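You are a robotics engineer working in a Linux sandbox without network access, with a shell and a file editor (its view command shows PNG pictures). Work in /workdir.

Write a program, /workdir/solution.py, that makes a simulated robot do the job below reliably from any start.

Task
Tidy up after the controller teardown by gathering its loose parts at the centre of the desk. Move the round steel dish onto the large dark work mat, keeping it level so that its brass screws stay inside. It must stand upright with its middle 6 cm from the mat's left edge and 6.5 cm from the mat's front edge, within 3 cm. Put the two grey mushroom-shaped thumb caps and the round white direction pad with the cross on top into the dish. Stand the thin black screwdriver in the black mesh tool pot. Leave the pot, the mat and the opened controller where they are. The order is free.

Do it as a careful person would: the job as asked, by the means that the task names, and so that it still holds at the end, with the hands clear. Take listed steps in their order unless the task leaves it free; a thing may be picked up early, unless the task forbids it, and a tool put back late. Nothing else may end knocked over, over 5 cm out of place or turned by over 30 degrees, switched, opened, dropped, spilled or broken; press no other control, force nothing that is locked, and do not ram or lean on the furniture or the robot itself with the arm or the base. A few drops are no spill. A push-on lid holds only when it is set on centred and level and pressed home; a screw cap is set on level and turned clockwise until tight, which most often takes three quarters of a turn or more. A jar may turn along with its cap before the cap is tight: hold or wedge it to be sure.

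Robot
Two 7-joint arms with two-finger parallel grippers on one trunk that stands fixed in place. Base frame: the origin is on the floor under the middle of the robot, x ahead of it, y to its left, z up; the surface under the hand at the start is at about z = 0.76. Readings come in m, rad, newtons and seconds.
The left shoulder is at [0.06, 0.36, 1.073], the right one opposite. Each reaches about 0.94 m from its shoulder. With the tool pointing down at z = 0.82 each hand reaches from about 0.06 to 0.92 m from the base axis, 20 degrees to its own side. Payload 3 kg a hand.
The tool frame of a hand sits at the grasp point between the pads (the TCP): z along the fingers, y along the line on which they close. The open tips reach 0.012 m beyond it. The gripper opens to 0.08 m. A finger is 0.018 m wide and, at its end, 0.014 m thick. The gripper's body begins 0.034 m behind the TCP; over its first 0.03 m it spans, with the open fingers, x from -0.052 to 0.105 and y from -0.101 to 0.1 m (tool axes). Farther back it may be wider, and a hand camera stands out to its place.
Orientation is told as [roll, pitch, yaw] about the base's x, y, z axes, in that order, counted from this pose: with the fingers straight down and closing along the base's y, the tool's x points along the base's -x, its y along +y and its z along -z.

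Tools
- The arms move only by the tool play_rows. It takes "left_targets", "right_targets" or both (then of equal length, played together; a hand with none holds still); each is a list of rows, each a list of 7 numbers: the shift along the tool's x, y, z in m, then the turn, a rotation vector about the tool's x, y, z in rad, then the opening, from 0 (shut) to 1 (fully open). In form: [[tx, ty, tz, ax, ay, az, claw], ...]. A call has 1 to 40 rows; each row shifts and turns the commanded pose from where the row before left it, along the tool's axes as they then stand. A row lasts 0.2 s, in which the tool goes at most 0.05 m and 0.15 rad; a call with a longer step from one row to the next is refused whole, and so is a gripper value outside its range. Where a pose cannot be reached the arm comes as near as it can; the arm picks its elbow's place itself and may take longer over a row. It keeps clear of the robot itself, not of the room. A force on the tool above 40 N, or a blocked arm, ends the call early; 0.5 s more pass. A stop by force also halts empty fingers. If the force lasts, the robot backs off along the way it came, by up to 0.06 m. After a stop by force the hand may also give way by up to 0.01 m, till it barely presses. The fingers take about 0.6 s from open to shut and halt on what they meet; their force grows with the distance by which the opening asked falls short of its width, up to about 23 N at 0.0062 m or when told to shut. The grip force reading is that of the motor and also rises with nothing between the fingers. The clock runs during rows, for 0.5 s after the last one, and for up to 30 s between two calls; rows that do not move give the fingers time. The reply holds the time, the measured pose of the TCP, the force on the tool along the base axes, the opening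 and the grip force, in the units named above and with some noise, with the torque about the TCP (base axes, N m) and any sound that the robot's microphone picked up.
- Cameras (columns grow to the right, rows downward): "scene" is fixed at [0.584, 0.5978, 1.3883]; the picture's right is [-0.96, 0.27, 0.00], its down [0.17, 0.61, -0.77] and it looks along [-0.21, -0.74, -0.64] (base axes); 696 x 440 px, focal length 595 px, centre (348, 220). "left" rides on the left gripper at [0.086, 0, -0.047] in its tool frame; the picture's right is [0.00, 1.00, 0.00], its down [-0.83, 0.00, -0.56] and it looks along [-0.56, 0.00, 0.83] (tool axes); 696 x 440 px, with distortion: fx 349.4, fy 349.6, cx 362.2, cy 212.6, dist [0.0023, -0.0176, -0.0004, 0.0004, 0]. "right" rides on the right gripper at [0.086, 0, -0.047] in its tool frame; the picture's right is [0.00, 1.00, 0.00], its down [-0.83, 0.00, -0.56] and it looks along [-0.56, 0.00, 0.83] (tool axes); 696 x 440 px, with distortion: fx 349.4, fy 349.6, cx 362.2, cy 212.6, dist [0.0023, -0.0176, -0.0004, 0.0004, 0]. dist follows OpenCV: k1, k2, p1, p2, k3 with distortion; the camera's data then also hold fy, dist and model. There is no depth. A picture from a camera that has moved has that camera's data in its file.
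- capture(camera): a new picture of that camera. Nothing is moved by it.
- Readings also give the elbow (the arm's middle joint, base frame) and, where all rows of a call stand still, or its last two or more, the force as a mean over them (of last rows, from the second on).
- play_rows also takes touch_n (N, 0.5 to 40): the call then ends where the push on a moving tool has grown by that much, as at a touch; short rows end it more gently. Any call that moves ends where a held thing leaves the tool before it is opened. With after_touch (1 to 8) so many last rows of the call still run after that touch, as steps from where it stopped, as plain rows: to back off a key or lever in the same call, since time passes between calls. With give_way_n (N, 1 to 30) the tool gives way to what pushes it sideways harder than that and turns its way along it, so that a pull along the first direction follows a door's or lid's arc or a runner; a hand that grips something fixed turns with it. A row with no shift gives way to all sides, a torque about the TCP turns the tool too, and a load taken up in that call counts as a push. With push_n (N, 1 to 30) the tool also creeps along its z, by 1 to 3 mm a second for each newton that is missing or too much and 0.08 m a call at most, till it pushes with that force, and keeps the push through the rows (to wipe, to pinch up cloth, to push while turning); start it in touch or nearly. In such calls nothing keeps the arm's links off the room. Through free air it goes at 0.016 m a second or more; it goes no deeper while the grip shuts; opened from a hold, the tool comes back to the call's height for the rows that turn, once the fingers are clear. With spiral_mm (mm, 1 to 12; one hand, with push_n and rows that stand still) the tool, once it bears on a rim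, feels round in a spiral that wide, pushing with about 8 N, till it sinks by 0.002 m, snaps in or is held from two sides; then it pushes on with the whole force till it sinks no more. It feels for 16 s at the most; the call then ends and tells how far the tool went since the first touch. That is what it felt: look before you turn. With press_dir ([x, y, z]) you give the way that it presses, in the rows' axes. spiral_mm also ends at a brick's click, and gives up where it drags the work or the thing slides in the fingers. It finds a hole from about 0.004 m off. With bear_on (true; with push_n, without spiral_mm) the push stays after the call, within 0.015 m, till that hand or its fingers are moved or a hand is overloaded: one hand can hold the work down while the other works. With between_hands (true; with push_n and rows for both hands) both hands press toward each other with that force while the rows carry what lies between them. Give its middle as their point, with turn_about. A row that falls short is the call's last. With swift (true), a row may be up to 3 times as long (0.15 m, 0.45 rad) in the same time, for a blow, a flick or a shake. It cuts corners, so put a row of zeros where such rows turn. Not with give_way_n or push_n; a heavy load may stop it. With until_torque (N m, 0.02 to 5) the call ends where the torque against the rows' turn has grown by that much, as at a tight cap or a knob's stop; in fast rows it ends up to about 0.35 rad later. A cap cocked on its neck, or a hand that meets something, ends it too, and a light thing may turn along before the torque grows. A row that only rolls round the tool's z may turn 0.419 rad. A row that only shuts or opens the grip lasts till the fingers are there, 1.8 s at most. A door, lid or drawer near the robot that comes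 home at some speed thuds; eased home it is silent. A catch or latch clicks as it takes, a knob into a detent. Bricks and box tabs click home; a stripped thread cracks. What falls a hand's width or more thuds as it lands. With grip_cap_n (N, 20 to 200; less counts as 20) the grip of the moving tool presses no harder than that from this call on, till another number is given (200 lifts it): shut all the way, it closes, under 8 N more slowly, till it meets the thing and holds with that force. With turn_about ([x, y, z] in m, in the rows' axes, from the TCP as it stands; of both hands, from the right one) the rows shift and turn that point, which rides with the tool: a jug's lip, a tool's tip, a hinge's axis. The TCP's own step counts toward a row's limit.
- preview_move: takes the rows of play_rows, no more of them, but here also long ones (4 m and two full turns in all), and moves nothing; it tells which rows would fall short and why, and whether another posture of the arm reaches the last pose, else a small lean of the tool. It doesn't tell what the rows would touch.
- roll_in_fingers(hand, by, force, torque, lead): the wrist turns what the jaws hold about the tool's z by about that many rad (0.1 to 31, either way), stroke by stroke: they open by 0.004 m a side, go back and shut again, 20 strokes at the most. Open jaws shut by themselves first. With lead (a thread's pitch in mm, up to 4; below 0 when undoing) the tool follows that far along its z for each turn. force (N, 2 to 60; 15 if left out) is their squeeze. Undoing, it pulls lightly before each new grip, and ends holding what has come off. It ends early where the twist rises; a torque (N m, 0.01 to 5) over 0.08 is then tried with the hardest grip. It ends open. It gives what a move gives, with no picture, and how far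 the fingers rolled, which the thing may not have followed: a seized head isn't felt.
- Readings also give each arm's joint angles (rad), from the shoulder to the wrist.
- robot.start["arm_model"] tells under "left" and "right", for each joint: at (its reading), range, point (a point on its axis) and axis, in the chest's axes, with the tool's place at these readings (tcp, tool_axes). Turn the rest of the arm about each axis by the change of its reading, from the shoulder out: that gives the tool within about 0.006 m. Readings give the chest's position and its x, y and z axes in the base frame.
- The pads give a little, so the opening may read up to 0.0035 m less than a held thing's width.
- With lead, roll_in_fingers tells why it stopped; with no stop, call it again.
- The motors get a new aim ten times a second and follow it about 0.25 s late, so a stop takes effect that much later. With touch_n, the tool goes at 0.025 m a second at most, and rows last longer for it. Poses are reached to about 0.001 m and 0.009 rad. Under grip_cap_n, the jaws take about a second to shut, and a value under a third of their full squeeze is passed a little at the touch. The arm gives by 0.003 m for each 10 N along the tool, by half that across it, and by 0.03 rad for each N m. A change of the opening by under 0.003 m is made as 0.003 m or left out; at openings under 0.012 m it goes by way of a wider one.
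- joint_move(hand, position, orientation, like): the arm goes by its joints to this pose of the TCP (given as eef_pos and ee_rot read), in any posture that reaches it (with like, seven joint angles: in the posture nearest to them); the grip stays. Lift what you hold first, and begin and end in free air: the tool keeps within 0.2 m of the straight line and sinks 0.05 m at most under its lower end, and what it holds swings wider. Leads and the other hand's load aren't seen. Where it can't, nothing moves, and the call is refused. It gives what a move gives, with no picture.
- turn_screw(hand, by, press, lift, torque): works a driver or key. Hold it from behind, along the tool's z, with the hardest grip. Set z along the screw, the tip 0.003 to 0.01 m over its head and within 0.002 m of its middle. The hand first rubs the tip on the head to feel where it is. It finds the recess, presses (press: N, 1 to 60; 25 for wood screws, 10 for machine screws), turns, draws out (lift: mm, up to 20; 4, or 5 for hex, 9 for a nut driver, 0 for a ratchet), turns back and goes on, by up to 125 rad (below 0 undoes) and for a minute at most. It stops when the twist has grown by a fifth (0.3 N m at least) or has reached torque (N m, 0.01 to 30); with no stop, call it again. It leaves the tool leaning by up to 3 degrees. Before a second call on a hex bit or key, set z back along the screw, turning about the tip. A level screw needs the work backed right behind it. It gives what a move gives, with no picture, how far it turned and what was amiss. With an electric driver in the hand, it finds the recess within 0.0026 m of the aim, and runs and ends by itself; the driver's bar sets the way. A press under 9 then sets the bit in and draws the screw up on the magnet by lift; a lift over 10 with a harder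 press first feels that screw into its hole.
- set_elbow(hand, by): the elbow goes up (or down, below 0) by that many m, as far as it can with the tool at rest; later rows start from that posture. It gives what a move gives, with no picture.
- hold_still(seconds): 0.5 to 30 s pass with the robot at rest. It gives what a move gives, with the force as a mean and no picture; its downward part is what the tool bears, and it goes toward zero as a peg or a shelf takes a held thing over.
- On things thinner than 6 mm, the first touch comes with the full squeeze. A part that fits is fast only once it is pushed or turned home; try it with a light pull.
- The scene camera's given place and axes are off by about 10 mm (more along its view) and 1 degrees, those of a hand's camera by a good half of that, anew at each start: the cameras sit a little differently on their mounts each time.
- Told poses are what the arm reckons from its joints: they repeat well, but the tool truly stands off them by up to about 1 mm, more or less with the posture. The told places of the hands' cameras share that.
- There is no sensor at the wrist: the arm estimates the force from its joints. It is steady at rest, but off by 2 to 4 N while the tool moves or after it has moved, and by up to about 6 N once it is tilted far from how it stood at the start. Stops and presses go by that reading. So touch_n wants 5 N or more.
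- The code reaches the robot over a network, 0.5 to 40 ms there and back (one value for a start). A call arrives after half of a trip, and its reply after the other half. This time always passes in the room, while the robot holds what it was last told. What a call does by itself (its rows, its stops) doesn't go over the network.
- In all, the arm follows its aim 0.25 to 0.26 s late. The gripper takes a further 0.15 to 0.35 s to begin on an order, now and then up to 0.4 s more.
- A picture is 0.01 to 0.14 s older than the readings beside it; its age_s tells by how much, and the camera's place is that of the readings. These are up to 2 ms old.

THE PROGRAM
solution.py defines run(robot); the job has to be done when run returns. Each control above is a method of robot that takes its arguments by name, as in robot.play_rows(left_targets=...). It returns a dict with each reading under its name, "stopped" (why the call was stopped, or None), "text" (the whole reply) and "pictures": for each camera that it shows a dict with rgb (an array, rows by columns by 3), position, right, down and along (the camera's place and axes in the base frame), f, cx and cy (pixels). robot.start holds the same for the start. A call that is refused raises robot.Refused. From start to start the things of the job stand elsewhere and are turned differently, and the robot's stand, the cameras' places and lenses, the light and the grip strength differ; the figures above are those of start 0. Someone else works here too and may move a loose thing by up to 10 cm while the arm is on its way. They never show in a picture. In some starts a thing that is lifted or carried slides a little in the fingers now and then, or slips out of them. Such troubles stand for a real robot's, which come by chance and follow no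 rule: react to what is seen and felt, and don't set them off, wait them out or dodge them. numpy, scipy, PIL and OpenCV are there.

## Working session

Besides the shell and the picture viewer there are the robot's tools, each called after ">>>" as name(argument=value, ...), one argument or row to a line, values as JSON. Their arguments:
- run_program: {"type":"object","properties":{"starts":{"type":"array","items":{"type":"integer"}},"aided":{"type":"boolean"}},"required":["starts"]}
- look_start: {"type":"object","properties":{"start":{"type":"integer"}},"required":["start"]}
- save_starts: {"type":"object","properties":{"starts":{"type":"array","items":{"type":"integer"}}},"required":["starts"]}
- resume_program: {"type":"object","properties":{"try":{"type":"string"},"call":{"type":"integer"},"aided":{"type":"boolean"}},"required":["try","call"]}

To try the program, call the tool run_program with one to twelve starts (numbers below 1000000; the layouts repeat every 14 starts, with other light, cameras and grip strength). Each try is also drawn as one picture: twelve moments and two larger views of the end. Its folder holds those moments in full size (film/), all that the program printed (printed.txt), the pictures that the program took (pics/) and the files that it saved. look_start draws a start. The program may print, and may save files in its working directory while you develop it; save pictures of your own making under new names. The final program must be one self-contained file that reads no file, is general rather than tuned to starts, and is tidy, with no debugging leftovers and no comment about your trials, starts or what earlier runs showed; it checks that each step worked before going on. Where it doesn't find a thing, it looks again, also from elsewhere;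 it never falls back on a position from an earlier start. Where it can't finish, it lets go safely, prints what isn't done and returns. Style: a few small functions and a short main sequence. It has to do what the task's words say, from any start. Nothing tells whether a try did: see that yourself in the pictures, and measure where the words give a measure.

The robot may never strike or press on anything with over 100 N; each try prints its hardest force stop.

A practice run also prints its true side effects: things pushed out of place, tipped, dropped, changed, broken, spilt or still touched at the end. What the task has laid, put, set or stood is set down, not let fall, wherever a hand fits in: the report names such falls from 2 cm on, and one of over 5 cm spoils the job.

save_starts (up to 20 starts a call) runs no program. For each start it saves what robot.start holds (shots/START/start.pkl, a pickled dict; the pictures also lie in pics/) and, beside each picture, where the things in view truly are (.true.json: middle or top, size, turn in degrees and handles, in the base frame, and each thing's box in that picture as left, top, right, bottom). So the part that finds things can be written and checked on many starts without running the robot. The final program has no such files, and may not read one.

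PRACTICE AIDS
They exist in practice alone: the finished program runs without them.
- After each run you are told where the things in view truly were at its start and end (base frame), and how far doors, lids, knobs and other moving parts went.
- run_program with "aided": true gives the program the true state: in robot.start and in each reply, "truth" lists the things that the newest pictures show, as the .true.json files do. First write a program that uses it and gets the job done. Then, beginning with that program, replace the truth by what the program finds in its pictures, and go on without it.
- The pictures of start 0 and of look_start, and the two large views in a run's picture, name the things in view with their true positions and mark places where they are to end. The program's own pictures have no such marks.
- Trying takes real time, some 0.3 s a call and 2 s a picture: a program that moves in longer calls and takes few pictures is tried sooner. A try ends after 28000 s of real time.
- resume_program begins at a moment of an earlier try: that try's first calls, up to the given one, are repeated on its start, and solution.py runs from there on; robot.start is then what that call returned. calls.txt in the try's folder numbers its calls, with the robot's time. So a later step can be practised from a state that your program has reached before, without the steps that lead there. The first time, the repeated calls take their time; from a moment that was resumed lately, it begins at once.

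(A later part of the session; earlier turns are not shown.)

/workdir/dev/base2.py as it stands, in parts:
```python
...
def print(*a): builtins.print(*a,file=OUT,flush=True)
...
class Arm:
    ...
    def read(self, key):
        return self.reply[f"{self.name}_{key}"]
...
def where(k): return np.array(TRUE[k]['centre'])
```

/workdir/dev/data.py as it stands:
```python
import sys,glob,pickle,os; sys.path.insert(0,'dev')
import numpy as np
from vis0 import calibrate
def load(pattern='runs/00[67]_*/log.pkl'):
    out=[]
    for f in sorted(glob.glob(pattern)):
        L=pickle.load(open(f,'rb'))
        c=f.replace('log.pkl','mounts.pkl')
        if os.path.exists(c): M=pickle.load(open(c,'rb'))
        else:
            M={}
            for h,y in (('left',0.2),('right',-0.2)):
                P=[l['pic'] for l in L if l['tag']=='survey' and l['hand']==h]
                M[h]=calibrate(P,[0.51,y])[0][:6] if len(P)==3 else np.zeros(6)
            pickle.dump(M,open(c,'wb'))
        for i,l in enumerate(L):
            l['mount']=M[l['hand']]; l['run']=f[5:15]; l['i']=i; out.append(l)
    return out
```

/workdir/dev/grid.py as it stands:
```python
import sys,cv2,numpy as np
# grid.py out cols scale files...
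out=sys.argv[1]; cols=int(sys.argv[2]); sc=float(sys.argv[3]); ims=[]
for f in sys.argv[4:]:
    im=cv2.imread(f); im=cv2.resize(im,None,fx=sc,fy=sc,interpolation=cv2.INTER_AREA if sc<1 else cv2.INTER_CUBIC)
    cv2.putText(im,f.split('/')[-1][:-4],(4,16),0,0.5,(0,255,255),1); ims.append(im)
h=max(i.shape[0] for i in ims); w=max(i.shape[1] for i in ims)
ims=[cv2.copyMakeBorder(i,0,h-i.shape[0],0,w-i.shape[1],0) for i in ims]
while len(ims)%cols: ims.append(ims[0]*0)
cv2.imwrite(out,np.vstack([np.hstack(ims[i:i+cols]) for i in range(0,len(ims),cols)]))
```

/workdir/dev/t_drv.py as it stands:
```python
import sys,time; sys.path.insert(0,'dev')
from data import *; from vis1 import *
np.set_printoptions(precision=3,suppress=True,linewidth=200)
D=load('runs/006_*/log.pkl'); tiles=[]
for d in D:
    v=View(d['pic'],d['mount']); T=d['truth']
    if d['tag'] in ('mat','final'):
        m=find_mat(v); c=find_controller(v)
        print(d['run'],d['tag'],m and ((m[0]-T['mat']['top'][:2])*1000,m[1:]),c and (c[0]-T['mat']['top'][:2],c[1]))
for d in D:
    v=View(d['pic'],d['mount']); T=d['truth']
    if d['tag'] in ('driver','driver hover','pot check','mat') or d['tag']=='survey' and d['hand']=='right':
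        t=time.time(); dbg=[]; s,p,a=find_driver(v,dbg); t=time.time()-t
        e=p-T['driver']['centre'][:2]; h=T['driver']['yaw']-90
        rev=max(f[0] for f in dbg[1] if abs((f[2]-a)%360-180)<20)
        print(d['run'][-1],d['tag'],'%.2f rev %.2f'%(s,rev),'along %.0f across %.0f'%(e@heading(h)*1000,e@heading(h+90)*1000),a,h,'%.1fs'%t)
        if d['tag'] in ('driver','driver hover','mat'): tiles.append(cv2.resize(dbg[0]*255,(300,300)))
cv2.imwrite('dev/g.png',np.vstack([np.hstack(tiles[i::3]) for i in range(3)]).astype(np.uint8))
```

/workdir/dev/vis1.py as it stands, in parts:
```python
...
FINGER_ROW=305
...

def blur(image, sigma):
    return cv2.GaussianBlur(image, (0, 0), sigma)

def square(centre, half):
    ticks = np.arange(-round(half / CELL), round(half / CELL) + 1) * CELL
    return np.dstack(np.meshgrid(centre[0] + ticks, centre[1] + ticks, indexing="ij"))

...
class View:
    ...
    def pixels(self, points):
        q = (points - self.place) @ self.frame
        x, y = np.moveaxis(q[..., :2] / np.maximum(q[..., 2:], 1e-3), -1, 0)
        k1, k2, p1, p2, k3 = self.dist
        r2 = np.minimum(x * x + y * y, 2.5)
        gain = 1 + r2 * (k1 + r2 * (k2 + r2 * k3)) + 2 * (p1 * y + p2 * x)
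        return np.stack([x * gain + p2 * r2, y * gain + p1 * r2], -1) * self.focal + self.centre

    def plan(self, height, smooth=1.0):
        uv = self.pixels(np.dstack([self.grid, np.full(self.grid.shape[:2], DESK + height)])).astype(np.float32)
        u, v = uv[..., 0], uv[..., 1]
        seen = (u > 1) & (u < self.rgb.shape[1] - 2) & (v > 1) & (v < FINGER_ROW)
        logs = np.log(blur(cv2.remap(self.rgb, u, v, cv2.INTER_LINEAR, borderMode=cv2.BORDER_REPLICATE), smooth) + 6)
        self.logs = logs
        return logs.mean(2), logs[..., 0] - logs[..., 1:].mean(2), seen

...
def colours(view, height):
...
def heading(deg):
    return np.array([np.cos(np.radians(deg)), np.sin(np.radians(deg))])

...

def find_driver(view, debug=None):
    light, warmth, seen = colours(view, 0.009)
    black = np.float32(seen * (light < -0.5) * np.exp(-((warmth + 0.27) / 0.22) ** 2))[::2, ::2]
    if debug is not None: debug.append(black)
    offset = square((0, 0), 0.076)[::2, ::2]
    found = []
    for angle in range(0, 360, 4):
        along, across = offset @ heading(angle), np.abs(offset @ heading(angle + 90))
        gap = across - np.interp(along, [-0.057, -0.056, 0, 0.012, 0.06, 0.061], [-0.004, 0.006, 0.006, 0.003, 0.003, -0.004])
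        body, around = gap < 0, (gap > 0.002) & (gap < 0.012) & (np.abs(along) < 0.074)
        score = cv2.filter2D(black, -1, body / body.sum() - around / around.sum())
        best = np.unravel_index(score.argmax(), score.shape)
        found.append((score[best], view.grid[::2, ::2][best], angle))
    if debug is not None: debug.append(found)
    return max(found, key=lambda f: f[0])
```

View /workdir/dev/g.png

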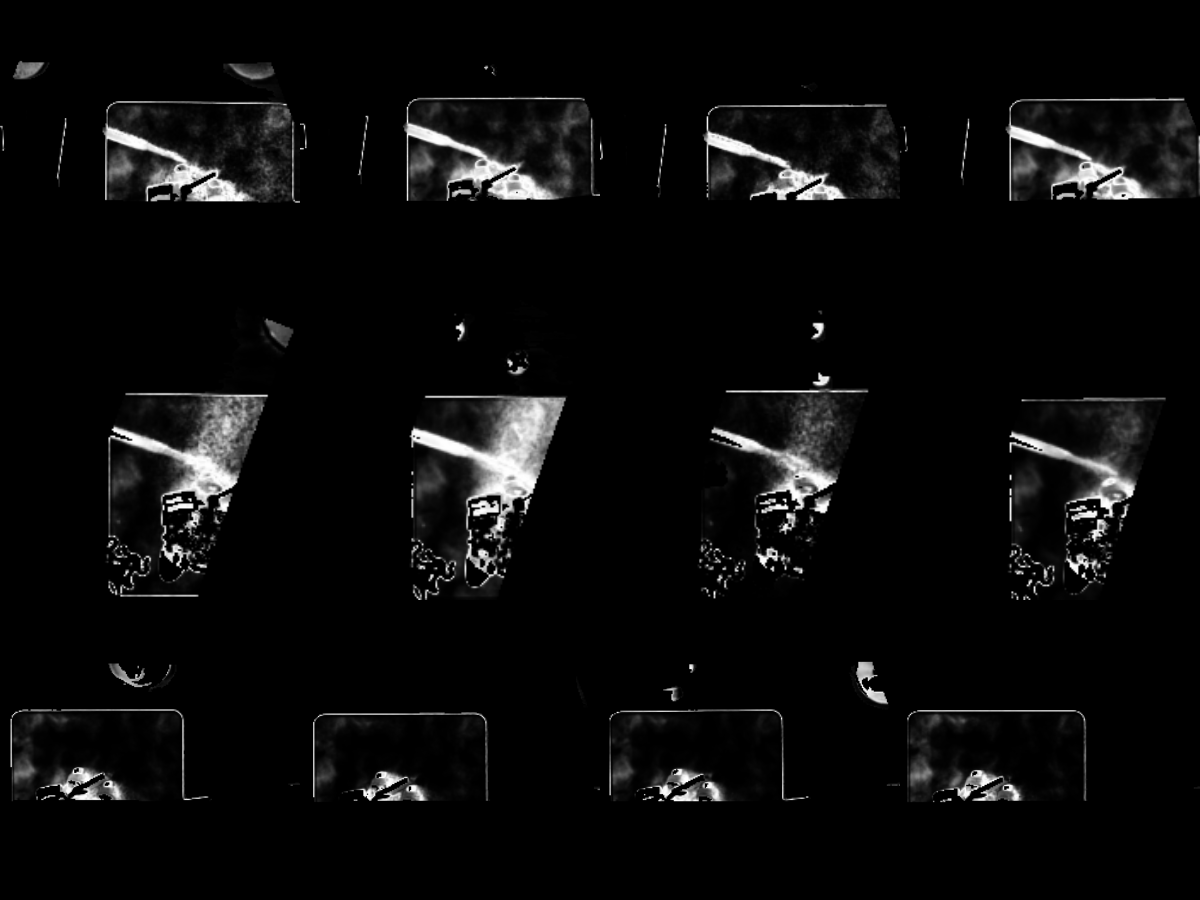

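```bash
cd /workdir && python3 - <<'E'
import sys,time; sys.path.insert(0,'dev')
from data import *; from vis1 import *
np.set_printoptions(precision=0,suppress=True,linewidth=220)
D=load('runs/006_*/log.pkl')
for d in D:
    if d['tag'] in ('driver','driver hover') and d['run'][-1] in '012':
        v=View(d['pic'],d['mount']); T=d['truth']; c=np.array(T['driver']['centre'][:2]); h=71
        print(d['run'],d['tag'])
        for al in (-0.061,-0.03,0.03):
            g=c+np.linspace(al-0.003,al+0.003,13)[None,:,None]*heading(h)+np.arange(-0.012,0.0241,0.003)[:,None,None]*heading(h+90)
            uv=v.pixels(np.dstack([g,np.full(g.shape[:2],0.769)])).astype(np.float32); im=cv2.remap(v.rgb,uv[...,0],uv[...,1],cv2.INTER_LINEAR).mean(1)
            print('  ',al,' '.join('%3d,%3d,%3d |'%tuple(x) for x in im))
E
```

```text
006_start0 driver
   -0.061 111,118,114 |  81, 92, 90 |  50, 63, 65 |  51, 61, 60 |  86, 92, 92 |  89, 94, 94 |  35, 40, 37 |   8, 11,  8 |   6, 10,  8 |  11, 18, 20 |  25, 41, 44 |  30, 50, 53 |  30, 51, 54 |
   -0.03  35, 56, 59 |  30, 49, 53 |  26, 44, 47 |  52, 61, 61 |  62, 69, 67 |  61, 67, 65 |  24, 29, 27 |   4,  5,  5 |   4,  7,  6 |   8, 14, 16 |  23, 40, 41 |  27, 46, 47 |  29, 48, 50 |
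   0.03  25, 43, 45 |  23, 40, 42 |  21, 37, 40 |  18, 30, 33 |  31, 41, 39 |  17, 24, 21 |   3,  5,  4 |   4,  7,  7 |  15, 26, 27 |  23, 38, 39 |  23, 40, 43 |  23, 41, 44 |  21, 38, 41 |
006_start0 driver hover
   -0.061 174,163,151 | 145,137,129 | 104,100, 94 |  64, 67, 63 |  94,101,102 |  64, 70, 69 |  25, 30, 28 |   6, 11, 12 |  18, 34, 36 |  26, 46, 49 |  27, 47, 50 |  29, 49, 52 |  27, 49, 52 |
   -0.03  22, 39, 42 |  20, 35, 37 |  18, 29, 31 |  30, 38, 37 |  75, 81, 82 |  52, 58, 55 |  15, 18, 17 |   6, 10, 10 |  17, 29, 30 |  23, 40, 43 |  23, 41, 44 |  24, 41, 44 |  26, 43, 45 |
   0.03   9, 14, 15 |   6,  9,  9 |   3,  6,  7 |   3,  6,  5 |  16, 21, 18 |   4,  6,  4 |   2,  4,  5 |   4,  8,  8 |   6, 11, 11 |   6, 12, 13 |   6, 11, 11 |   5,  9, 10 |   6, 10, 11 |
006_start1 driver
   -0.061  68, 77, 74 |  32, 44, 44 |  56, 62, 59 |  91, 95, 91 |  76, 78, 75 |  30, 33, 31 |   7,  8,  6 |   3,  5,  4 |  13, 22, 23 |  24, 40, 41 |  27, 44, 46 |  27, 44, 46 |  26, 44, 46 |
   -0.03  25, 42, 43 |  23, 37, 38 |  55, 62, 59 |  58, 63, 59 |  50, 54, 51 |  21, 23, 21 |   5,  5,  4 |   2,  3,  3 |  10, 16, 16 |  22, 35, 36 |  24, 40, 40 |  24, 40, 40 |  25, 41, 42 |
   0.03  20, 35, 35 |  18, 31, 32 |  13, 23, 25 |  24, 33, 31 |  18, 23, 20 |   2,  4,  3 |   2,  3,  3 |  13, 22, 23 |  18, 31, 32 |  20, 34, 35 |  21, 36, 37 |  17, 32, 33 |  15, 29, 30 |
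006_start1 driver hover
   -0.061  82, 84, 79 |  50, 55, 53 |  33, 38, 36 |  70, 74, 72 |  81, 85, 82 |  49, 53, 50 |  10, 12, 11 |   5, 10, 11 |  20, 35, 36 |  24, 41, 43 |  24, 41, 42 |  23, 40, 41 |  22, 40, 41 |
   -0.03  18, 29, 31 |  15, 25, 26 |  17, 23, 22 |  63, 68, 65 |  51, 55, 52 |  35, 39, 36 |   5,  7,  6 |   2,  5,  5 |  14, 24, 25 |  18, 30, 30 |  18, 30, 30 |  19, 33, 33 |  18, 31, 32 |
   0.03   4,  7,  7 |   3,  5,  5 |   2,  4,  4 |   3,  4,  4 |   8, 10,  8 |   3,  3,  2 |   1,  2,  2 |   3,  5,  5 |   4,  7,  6 |   4,  7,  6 |   4,  6,  6 |   3,  5,  5 |   3,  5,  5 |
006_start2 driver
   -0.061  65, 76, 75 |  35, 46, 46 |  45, 55, 53 |  75, 83, 82 |  63, 69, 68 |  21, 25, 24 |   4,  5,  4 |   2,  4,  3 |   6, 14, 15 |  16, 33, 35 |  20, 37, 41 |  19, 39, 41 |  20, 39, 41 |
   -0.03  19, 37, 40 |  19, 34, 37 |  40, 51, 49 |  48, 56, 54 |  46, 53, 52 |  15, 19, 18 |   2,  3,  3 |   1,  1,  2 |   2,  5,  6 |  16, 30, 31 |  17, 33, 35 |  19, 35, 37 |  19, 37, 39 |
   0.03  17, 33, 35 |  14, 28, 30 |  11, 23, 24 |  18, 28, 28 |  16, 26, 23 |   2,  5,  3 |   0,  1,  2 |   5, 12, 12 |  14, 27, 28 |  16, 31, 33 |  16, 32, 35 |  15, 30, 33 |  12, 28, 30 |
006_start2 driver hover
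   -0.061 111,113,107 |  74, 80, 76 |  47, 53, 52 |  45, 54, 54 |  78, 86, 86 |  47, 56, 54 |  11, 13, 12 |   3,  7,  7 |  17, 31, 36 |  20, 39, 41 |  21, 39, 43 |  20, 38, 41 |  19, 38, 41 |
   -0.03  16, 31, 34 |  14, 27, 29 |  12, 20, 21 |  38, 45, 45 |  63, 71, 71 |  34, 41, 40 |   7, 10,  8 |   2,  4,  4 |  12, 23, 25 |  16, 28, 31 |  16, 29, 31 |  17, 33, 34 |  17, 32, 34 |
   0.03   5,  9,  9 |   5,  8,  9 |   3,  5,  5 |   2,  3,  4 |   9, 14, 12 |   5,  7,  6 |   2,  3,  3 |   4,  7,  7 |   3,  8,  8 |   5, 11, 10 |   5, 11, 10 |   5, 10, 11 |   4,  8,  9 |
```

```bash
cd /workdir && python3 - <<'E'
s=open('dev/vis1.py').read()
s=s.replace("smooth) + 6)","smooth) + 1.5)")
a=s.index('def find_driver')
s=s[:a]+'''def find_driver(view, debug=None):
    light, warmth, seen = colours(view, 0.009)
    black = np.where(seen, (light < -0.4) * (light > -3.3) * np.exp(-((warmth + 0.27) / 0.22) ** 2), 0.4).astype(np.float32)[::2, ::2]
    if debug is not None: debug.append(black)
    offset = square((0, 0), 0.076)[::2, ::2]
    found = []
    for angle in range(0, 360, 4):
        along, across = offset @ heading(angle), np.abs(offset @ heading(angle + 90))
        gap = across - np.interp(along, [-0.066, -0.064, 0, 0.012, 0.06, 0.062], [-0.004, 0.006, 0.006, 0.003, 0.003, -0.004])
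        body, around = gap < 0, (gap > 0.001) & (gap < 0.009) & (np.abs(along) < 0.074)
        score = cv2.filter2D(black, -1, body / body.sum() - around / around.sum())
        best = np.unravel_index(score.argmax(), score.shape)
        found.append((score[best], view.grid[::2, ::2][best], angle))
    if debug is not None: debug.append(found)
    return max(found, key=lambda f: f[0])
'''
open('dev/vis1.py','w').write(s)
E
python3 dev/t_drv.py | tail -28
```

```text
0 survey 0.30 rev 0.26 along -270 across 76 208 71.0 0.4s
0 survey 0.43 rev 0.41 along -61 across 0 252 71.0 0.4s
0 survey 0.66 rev 0.54 along -208 across 442 268 71.0 0.4s
0 driver 0.68 rev 0.54 along -5 across 3 72 71.0 0.3s
0 driver hover 0.60 rev 0.47 along 6 across 1 72 71.0 0.2s
0 pot check 0.33 rev 0.30 along 68 across -195 88 6.0 0.4s
0 mat 0.26 rev 0.23 along 87 across 382 64 6.0 0.3s
1 survey 0.31 rev 0.30 along -221 across 190 316 71.0 0.4s
1 survey 0.47 rev 0.46 along -63 across -1 252 71.0 0.4s
1 survey 0.61 rev 0.48 along -3 across -0 72 71.0 0.4s
1 driver 0.75 rev 0.57 along -6 across -1 72 71.0 0.3s
1 driver hover 0.73 rev 0.53 along -4 across 0 72 71.0 0.2s
1 pot check 0.26 rev 0.25 along 26 across -32 324 8.0 0.4s
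1 mat 0.22 rev 0.17 along 373 across 151 116 8.0 0.3s
2 survey 0.28 rev 0.28 along -167 across 315 272 71.0 0.4s
2 survey 0.31 rev 0.27 along -261 across 301 104 71.0 0.4s
2 survey 0.53 rev 0.45 along -6 across 1 72 71.0 0.4s
2 driver 0.70 rev 0.56 along -7 across -0 72 71.0 0.2s
2 driver hover 0.30 rev 0.29 along 31 across -1 244 71.0 0.2s
2 pot check 0.30 rev 0.29 along 42 across 28 80 9.0 0.4s
2 mat 0.33 rev 0.31 along 280 across 559 64 9.0 0.3s
3 survey 0.27 rev 0.27 along -401 across 75 200 71.0 0.4s
3 survey 0.25 rev 0.24 along -321 across 45 4 71.0 0.4s
3 survey 0.54 rev 0.45 along -4 across -1 72 71.0 0.4s
3 driver 0.72 rev 0.57 along -5 across -0 72 71.0 0.3s
3 driver hover 0.60 rev 0.42 along -1 across 2 72 71.0 0.2s
3 pot check 0.31 rev 0.30 along 20 across -23 248 9.0 0.4s
3 mat 0.23 rev 0.16 along 278 across 380 136 9.0 0.3s
```

View /workdir/dev/g.png

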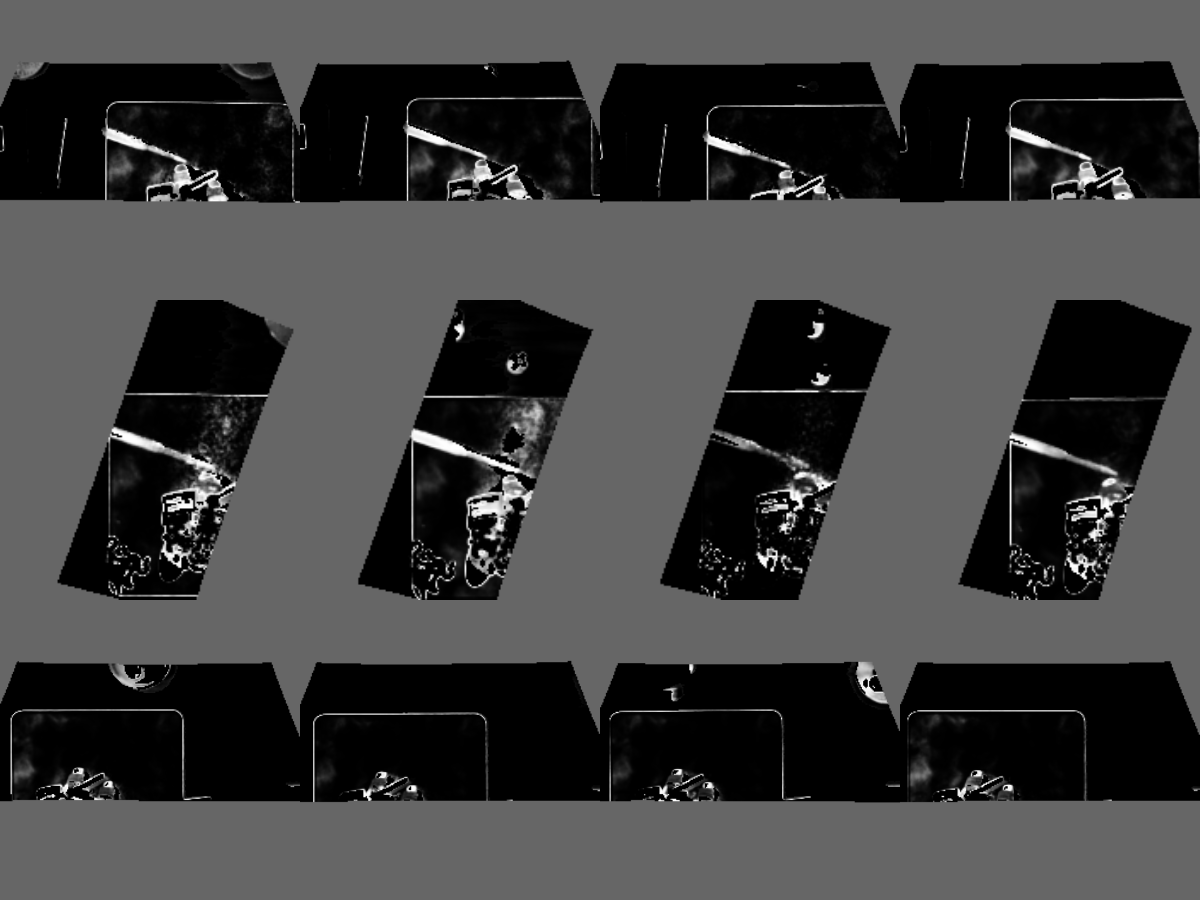

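```bash
cd /workdir && python3 - <<'E'
import sys,time; sys.path.insert(0,'dev')
from data import *; from vis1 import *
from scipy.ndimage import map_coordinates
np.set_printoptions(precision=2,suppress=True,linewidth=220)
D=load('runs/006_*/log.pkl'); acc=[]
for d in D:
    if d['tag'] in ('driver','driver hover'):
        v=View(d['pic'],d['mount']); T=d['truth']; c=np.array(T['driver']['centre'][:2]); h=71
        l,w,seen=colours(v,0.009); raw=v.plan(0.009,1.2)
        g=c+np.arange(-0.08,0.0801,0.001)[None,:,None]*heading(h)+np.arange(-0.02,0.0201,0.001)[:,None,None]*heading(h+90)
        ij=np.moveaxis((g-v.grid[0,0])/0.001,-1,0); L,W,RW=(map_coordinates(x,ij,order=1) for x in (l,w,raw[1]))
        print(d['run'],d['tag'],'handle',np.percentile(W[17:23,30:75],[10,50,90]),np.percentile(L[17:23,30:75],[10,50,90]),'shaft',np.percentile(W[19:22,95:130],[10,50,90]),'mat',np.percentile(W[:8,30:130],[10,50,90]),'raw',np.median(RW[17:23,30:75]).round(2),np.median(RW[:8,30:130]).round(2),'cap',W[18:23,17:22].mean().round(2),L[18:23,17:22].mean().round(2))
        acc.append(np.hstack([np.clip((W+1)*230,0,255),np.clip((L+3.5)*70,0,255)]))
cv2.imwrite('dev/g.png',cv2.resize(np.vstack(acc),None,fx=3.5,fy=3.5,interpolation=cv2.INTER_NEAREST).astype(np.uint8))
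E
```

```text
006_start0 driver handle [-0.34 -0.28 -0.21] [-1.39 -1.14 -0.93] shaft [-0.53 -0.45 -0.38] mat [-0.71 -0.62 -0.56] raw -0.13 -0.5 cap -0.2 -0.86
006_start0 driver hover handle [-0.37 -0.31 -0.27] [-1.19 -0.76 -0.46] shaft [-0.44 -0.4  -0.32] mat [-0.82 -0.73 -0.64] raw -0.1 -0.54 cap -0.27 -0.42
006_start1 driver handle [-0.29 -0.24 -0.2 ] [-2.07 -1.41 -1.01] shaft [-0.39 -0.36 -0.32] mat [-0.73 -0.65 -0.59] raw -0.06 -0.48 cap -0.19 -1.17
006_start1 driver hover handle [-0.3  -0.26 -0.22] [-1.73 -1.1  -0.77] shaft [-0.36 -0.28 -0.23] mat [-0.77 -0.69 -0.53] raw -0.05 -0.49 cap -0.22 -0.72
006_start2 driver handle [-0.36 -0.3  -0.23] [-2.06 -1.39 -1.02] shaft [-0.48 -0.43 -0.38] mat [-0.81 -0.74 -0.66] raw -0.16 -0.6 cap -0.22 -1.22
006_start2 driver hover handle [-0.45 -0.41 -0.38] [-1.   -0.44 -0.06] shaft [-0.57 -0.51 -0.45] mat [-0.97 -0.87 -0.78] raw -0.14 -0.61 cap -0.39 -0.08
006_start3 driver handle [-0.33 -0.28 -0.21] [-2.06 -1.42 -0.98] shaft [-0.42 -0.41 -0.35] mat [-0.74 -0.66 -0.6 ] raw -0.16 -0.57 cap -0.22 -1.31
006_start3 driver hover handle [-0.43 -0.35 -0.28] [-1.23 -0.75 -0.5 ] shaft [-0.51 -0.46 -0.43] mat [-0.84 -0.76 -0.7 ] raw -0.15 -0.57 cap -0.28 -0.4
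```

View /workdir/dev/g.png

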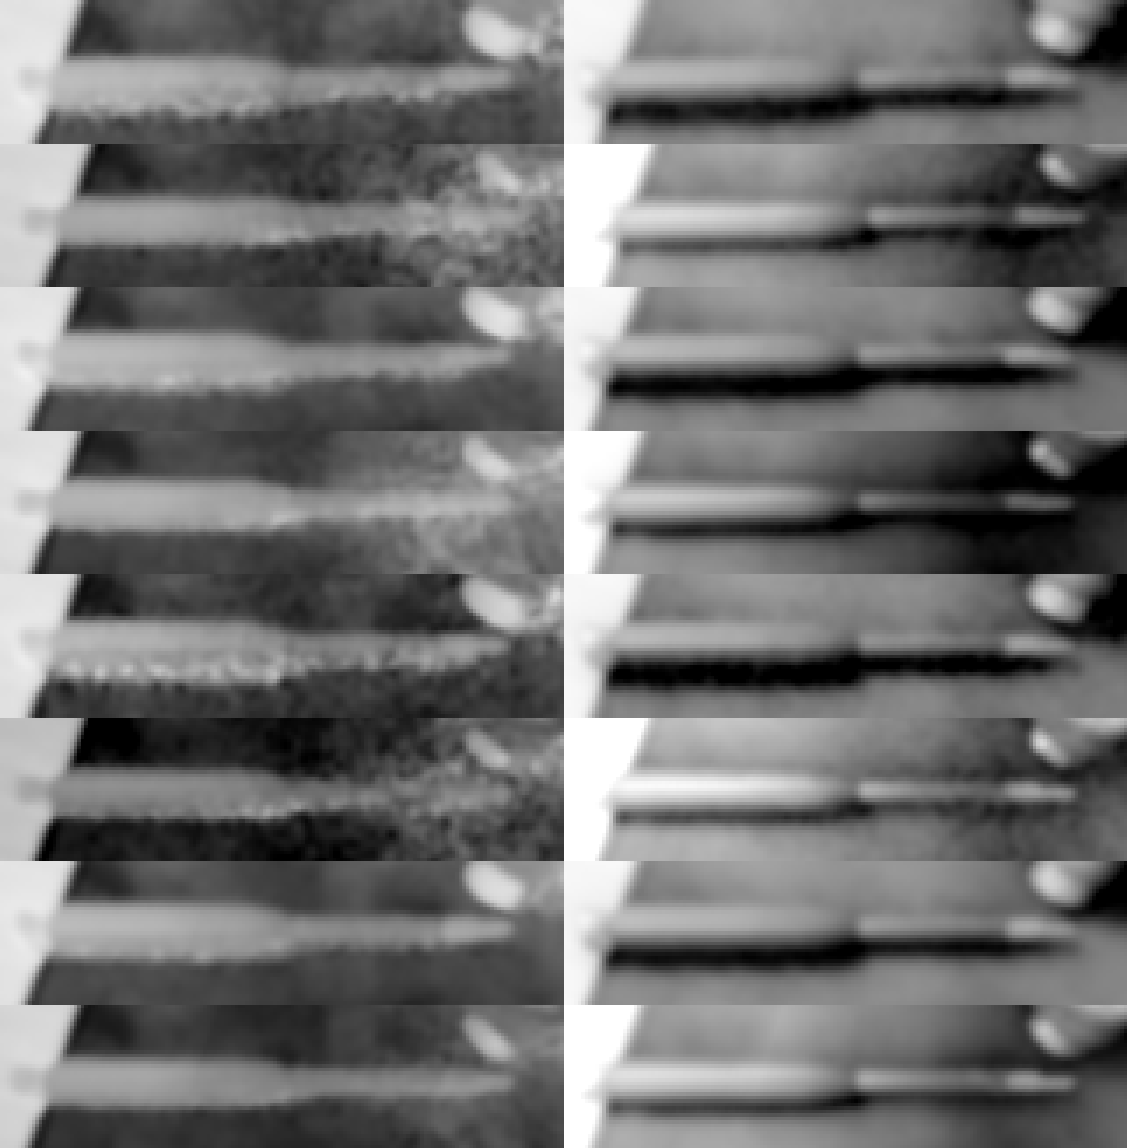

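```bash
cd /workdir && python3 - <<'E'
s=open('dev/vis1.py').read()
s=s.replace("& (v < FINGER_ROW)","& (v < FINGER_ROW) & (self.grid[..., 0] > 0.28)")
a=s.index('def find_driver')
s=s[:a]+'''def find_driver(view, debug=None):
    light, warmth, seen = (x[::2, ::2] for x in view.plan(0.009, 1.2))
    ground = cv2.medianBlur(np.uint8(np.clip(100 * warmth + 128, 0, 255)), 21) / 100 - 1.28
    black = np.minimum(np.abs(warmth - ground) / 0.3, 1) * (np.abs(warmth + 0.14) < 0.28) * (light > 1.8) * (light < 4.7)
    black = np.float32(np.where(seen, black, 0.3))
    if debug is not None: debug.append(black)
    offset = square((0, 0), 0.08)[::2, ::2]
    found = []
    for angle in range(0, 360, 4):
        along, across = offset @ heading(angle), np.abs(offset @ heading(angle + 90))
        gap = across - np.interp(along, [-0.071, -0.069, -0.005, 0.005, 0.06, 0.066], [-0.004, 0.006, 0.006, 0.003, 0.003, -0.004])
        body, around = gap < 0, (gap > 0.001) & (gap < 0.009) & (np.abs(along) < 0.08)
        score = cv2.filter2D(black, -1, body / body.sum() - around / around.sum())
        best = np.unravel_index(score.argmax(), score.shape)
        found.append((score[best], view.grid[::2, ::2][best], angle))
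    if debug is not None: debug.append(found)
    return max(found, key=lambda f: f[0])
'''
open('dev/vis1.py','w').write(s)
E
python3 dev/t_drv.py | tail -28; python3 dev/t_parts.py
```

```text
0 survey 0.14 rev 0.13 along 120 across 253 196 71.0 0.4s
0 survey 0.40 rev 0.36 along -57 across 2 248 71.0 0.4s
0 survey 0.48 rev 0.41 along 25 across -0 72 71.0 0.3s
0 driver 0.71 rev 0.56 along 16 across 4 72 71.0 0.2s
0 driver hover 0.67 rev 0.53 along 12 across 1 72 71.0 0.2s
0 pot check 0.26 rev 0.25 along 66 across -191 92 6.0 0.3s
0 mat 0.19 rev 0.18 along 242 across 309 68 6.0 0.3s
1 survey 0.17 rev 0.16 along -254 across -63 100 71.0 0.3s
1 survey 0.51 rev 0.47 along -53 across 0 248 71.0 0.3s
1 survey 0.58 rev 0.47 along 22 across 0 72 71.0 0.3s
1 driver 0.70 rev 0.54 along 15 across 0 72 71.0 0.3s
1 driver hover 0.65 rev 0.49 along 2 across 0 72 71.0 0.2s
1 pot check 0.14 rev 0.14 along 141 across 125 268 8.0 0.3s
1 mat 0.22 rev 0.20 along 342 across 166 244 8.0 0.3s
2 survey 0.14 rev 0.14 along -35 across 78 268 71.0 0.3s
2 survey 0.15 rev 0.15 along -128 across -55 176 71.0 0.3s
2 survey 0.47 rev 0.39 along 19 across 2 72 71.0 0.3s
2 driver 0.71 rev 0.52 along -0 across -0 72 71.0 0.2s
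2 driver hover 0.68 rev 0.51 along 18 across 1 72 71.0 0.2s
2 pot check 0.18 rev 0.16 along -2 across -4 144 9.0 0.3s
2 mat 0.22 rev 0.21 along 331 across 177 248 9.0 0.3s
3 survey 0.14 rev 0.14 along -356 across 313 88 71.0 0.3s
3 survey 0.20 rev 0.13 along -267 across -172 180 71.0 0.3s
3 survey 0.53 rev 0.42 along 17 across 0 72 71.0 0.3s
3 driver 0.74 rev 0.56 along 8 across -0 72 71.0 0.2s
3 driver hover 0.75 rev 0.54 along 10 across 2 72 71.0 0.2s
3 pot check 0.16 rev 0.13 along -29 across 317 12 9.0 0.3s
3 mat 0.20 rev 0.18 along 281 across 361 248 9.0 0.3s
missed 006_start2 32 mat cap1 [162.757  90.556]
1.6308403015136719
('hover', 'cap', False) 11 [  2.537 504.     21.517  26.   ] [  7.449 747.     22.41   38.248]
('hover', 'pad', False) 4 [  3.419 477.     22.     26.   ] [  3.899 551.     24.     28.   ]
('over', 'cap', False) 13 [  0.736 460.     22.     23.335] [  4.285 785.     24.     40.166]
('over', 'pad', False) 4 [  2.031 478.     22.     25.   ] [  2.554 535.     25.255  26.   ]
('survey', 'cap', False) 12 [  0.623 439.     21.     24.   ] [  6.9   815.     26.     41.012]
('survey', 'pad', False) 9 [  1.012 410.     19.597  24.435] [  4.414 612.     26.     28.256]
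('1', 2, 'survey', array([0.122, 0.264]), 1073, 23, 52)
```

```bash
cd /workdir && python3 - <<'E'
s=open('dev/vis1.py').read()
a=s.index("        gap = across"); b=s.index("        best = np.unravel_index(score.argmax(), score.shape)\n        found")
s=s[:a]+'''        boxes = [(weight, (along > start) & (along < end) & (across >= inner) & (across < outer)) for start, end, inner, outer, weight in DRIVER_OUTLINE]
        score = cv2.filter2D(black, -1, sum(weight * box / box.sum() for weight, box in boxes))
'''+s[b:]
s=s.replace("offset = square((0, 0), 0.08)[","offset = square((0, 0), 0.086)[")
s=s.replace("def blur(","""DRIVER_OUTLINE = ((-0.065, -0.005, 0, 0.006, 0.45), (0.005, 0.06, 0, 0.0025, 0.25), (-0.065, -0.053, 0, 0.006, 0.3),
                  (-0.065, -0.005, 0.008, 0.016, -0.3), (0.006, 0.066, 0.004, 0.011, -0.4), (-0.083, -0.069, 0, 0.006, -0.3))
def blur(""",1)
open('dev/vis1.py','w').write(s)
E
python3 dev/t_drv.py | tail -28
```

```text
0 survey 0.31 rev 0.18 along 149 across 390 204 71.0 0.3s
0 survey 0.41 rev 0.36 along -57 across 2 248 71.0 0.3s
0 survey 0.49 rev 0.47 along 2 across 0 248 71.0 0.4s
0 driver 0.77 rev 0.49 along 16 across 4 72 71.0 0.3s
0 driver hover 0.68 rev 0.44 along 18 across 1 72 71.0 0.2s
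0 pot check 0.50 rev 0.47 along 59 across -262 268 6.0 0.3s
0 mat 0.35 rev 0.33 along 238 across 312 72 6.0 0.3s
1 survey 0.29 rev 0.21 along 131 across 116 264 71.0 0.3s
1 survey 0.47 rev 0.46 along -64 across 1 248 71.0 0.3s
1 survey 0.63 rev 0.47 along 20 across -1 72 71.0 0.4s
1 driver 0.76 rev 0.48 along 15 across 0 72 71.0 0.2s
1 driver hover 0.71 rev 0.45 along 15 across 0 72 71.0 0.2s
1 pot check 0.24 rev 0.20 along 76 across 193 308 8.0 0.3s
1 mat 0.39 rev 0.36 along 364 across 223 80 8.0 0.3s
2 survey 0.15 rev 0.14 along 92 across 92 44 71.0 0.4s
2 survey 0.21 rev 0.18 along -317 across -55 232 71.0 0.4s
2 survey 0.52 rev 0.45 along 19 across 2 72 71.0 0.4s
2 driver 0.75 rev 0.47 along 14 across 1 72 71.0 0.3s
2 driver hover 0.69 rev 0.43 along 14 across 2 72 71.0 0.2s
2 pot check 0.28 rev 0.26 along 56 across -74 312 9.0 0.3s
2 mat 0.36 rev 0.32 along 360 across 233 72 9.0 0.3s
3 survey 0.14 rev 0.12 along -318 across 49 84 71.0 0.3s
3 survey 0.36 rev 0.17 along -267 across -166 176 71.0 0.4s
3 survey 0.56 rev 0.47 along 22 across -0 72 71.0 0.4s
3 driver 0.80 rev 0.49 along 14 across -0 72 71.0 0.2s
3 driver hover 0.79 rev 0.46 along 12 across 3 72 71.0 0.2s
3 pot check 0.18 rev 0.13 along 55 across 29 64 9.0 0.3s
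3 mat 0.33 rev 0.32 along 308 across 355 272 9.0 0.3s
```

```bash
cd /workdir && python3 dev/grid.py dev/g.png 3 0.75 runs/005_start5/pics/0{53,57,60,65,68,71,75,79,82}_left.png
```

```text
(no output)
```

View /workdir/dev/g.png

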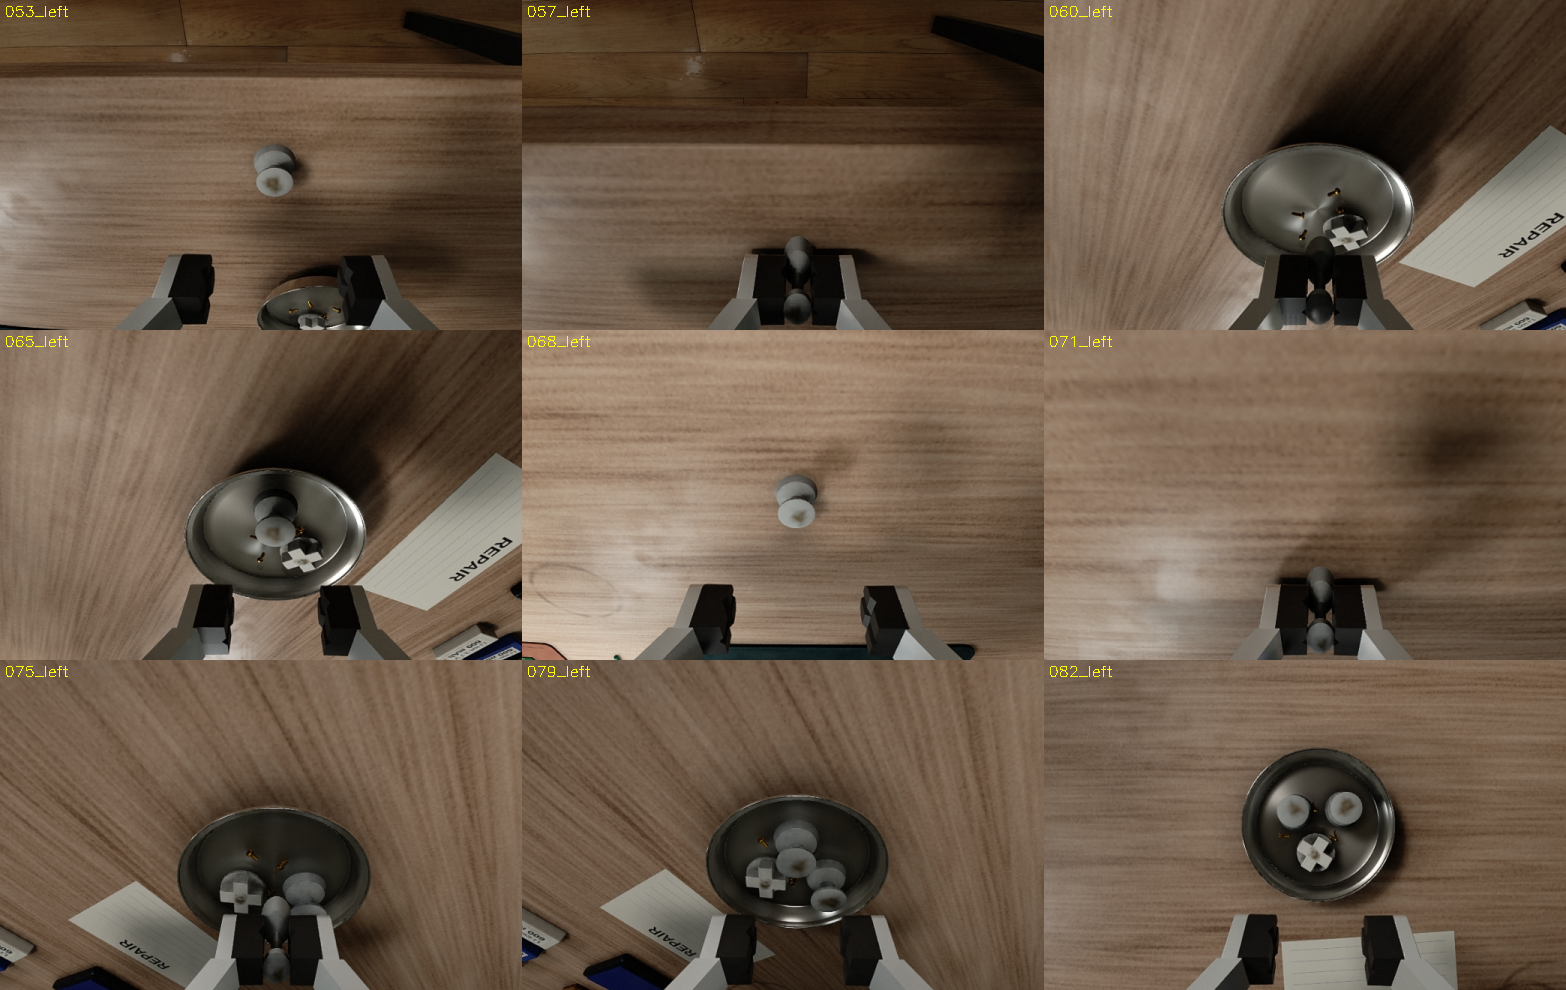

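```bash
cd /workdir && python3 - <<'E'
s=open('dev/vis1.py').read()
a=s.index("    light, warmth, seen = (x[::2, ::2]"); b=s.index("    if debug is not None: debug.append(black)")
s=s[:a]+'''    light, warmth, seen = colours(view, 0.009)
    raw_light, raw, _ = view.plan(0.009, 1.2)
    teal = np.median(np.append(raw[seen & (raw < -0.35)], -0.55))
    black = np.clip(np.minimum((raw - teal - 0.12) / 0.18, (-0.06 - warmth) / 0.1), 0, 1) * (raw_light > 1.8) * (light < -0.1)
    black = np.float32(np.where(seen, black, 0.3))[::2, ::2]
'''+s[b:]
s=s.replace("(-0.065, -0.053, 0, 0.006, 0.3)","(-0.068, -0.056, 0, 0.005, 0.3)").replace("(-0.083, -0.069, 0, 0.006, -0.3)","(-0.084, -0.072, 0, 0.005, -0.3)")
open('dev/vis1.py','w').write(s)
E
python3 dev/t_drv.py | tail -28
```

```text
0 survey 0.55 rev 0.55 along 118 across 252 196 71.0 0.4s
0 survey 0.68 rev 0.58 along -2 across -0 72 71.0 0.4s
0 survey 0.65 rev 0.60 along 17 across -1 72 71.0 0.4s
0 driver 0.88 rev 0.56 along 3 across 4 72 71.0 0.3s
0 driver hover 0.77 rev 0.50 along 10 across 1 72 71.0 0.2s
0 pot check 0.62 rev 0.55 along 58 across -266 268 6.0 0.4s
0 mat 0.51 rev 0.47 along 258 across 215 320 6.0 0.3s
1 survey 0.52 rev 0.50 along -223 across 189 324 71.0 0.4s
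1 survey 0.70 rev 0.57 along 0 across -0 72 71.0 0.4s
1 survey 0.85 rev 0.57 along 1 across -1 72 71.0 0.4s
1 driver 0.92 rev 0.57 along 2 across 0 72 71.0 0.3s
1 driver hover 0.82 rev 0.50 along 2 across 0 72 71.0 0.2s
1 pot check 0.50 rev 0.46 along -20 across -3 252 8.0 0.4s
1 mat 0.53 rev 0.48 along 392 across 128 324 8.0 0.3s
2 survey 0.51 rev 0.50 along -272 across 216 260 71.0 0.4s
2 survey 0.56 rev 0.52 along -137 across -24 172 71.0 0.4s
2 survey 0.82 rev 0.57 along -0 across 1 72 71.0 0.4s
2 driver 0.91 rev 0.56 along -0 across -0 72 71.0 0.3s
2 driver hover 0.65 rev 0.44 along 18 across 1 72 71.0 0.2s
2 pot check 0.53 rev 0.52 along -1 across 55 100 9.0 0.4s
2 mat 0.58 rev 0.49 along 278 across 548 48 9.0 0.3s
3 survey 0.51 rev 0.50 along -358 across 18 16 71.0 0.4s
3 survey 0.56 rev 0.53 along -136 across -25 172 71.0 0.4s
3 survey 0.82 rev 0.58 along 3 across -1 72 71.0 0.4s
3 driver 0.92 rev 0.57 along 2 across -0 72 71.0 0.3s
3 driver hover 0.84 rev 0.56 along 4 across 2 72 71.0 0.3s
3 pot check 0.54 rev 0.54 along 16 across -26 248 9.0 0.4s
3 mat 0.53 rev 0.46 along 308 across 353 272 9.0 0.3s
```

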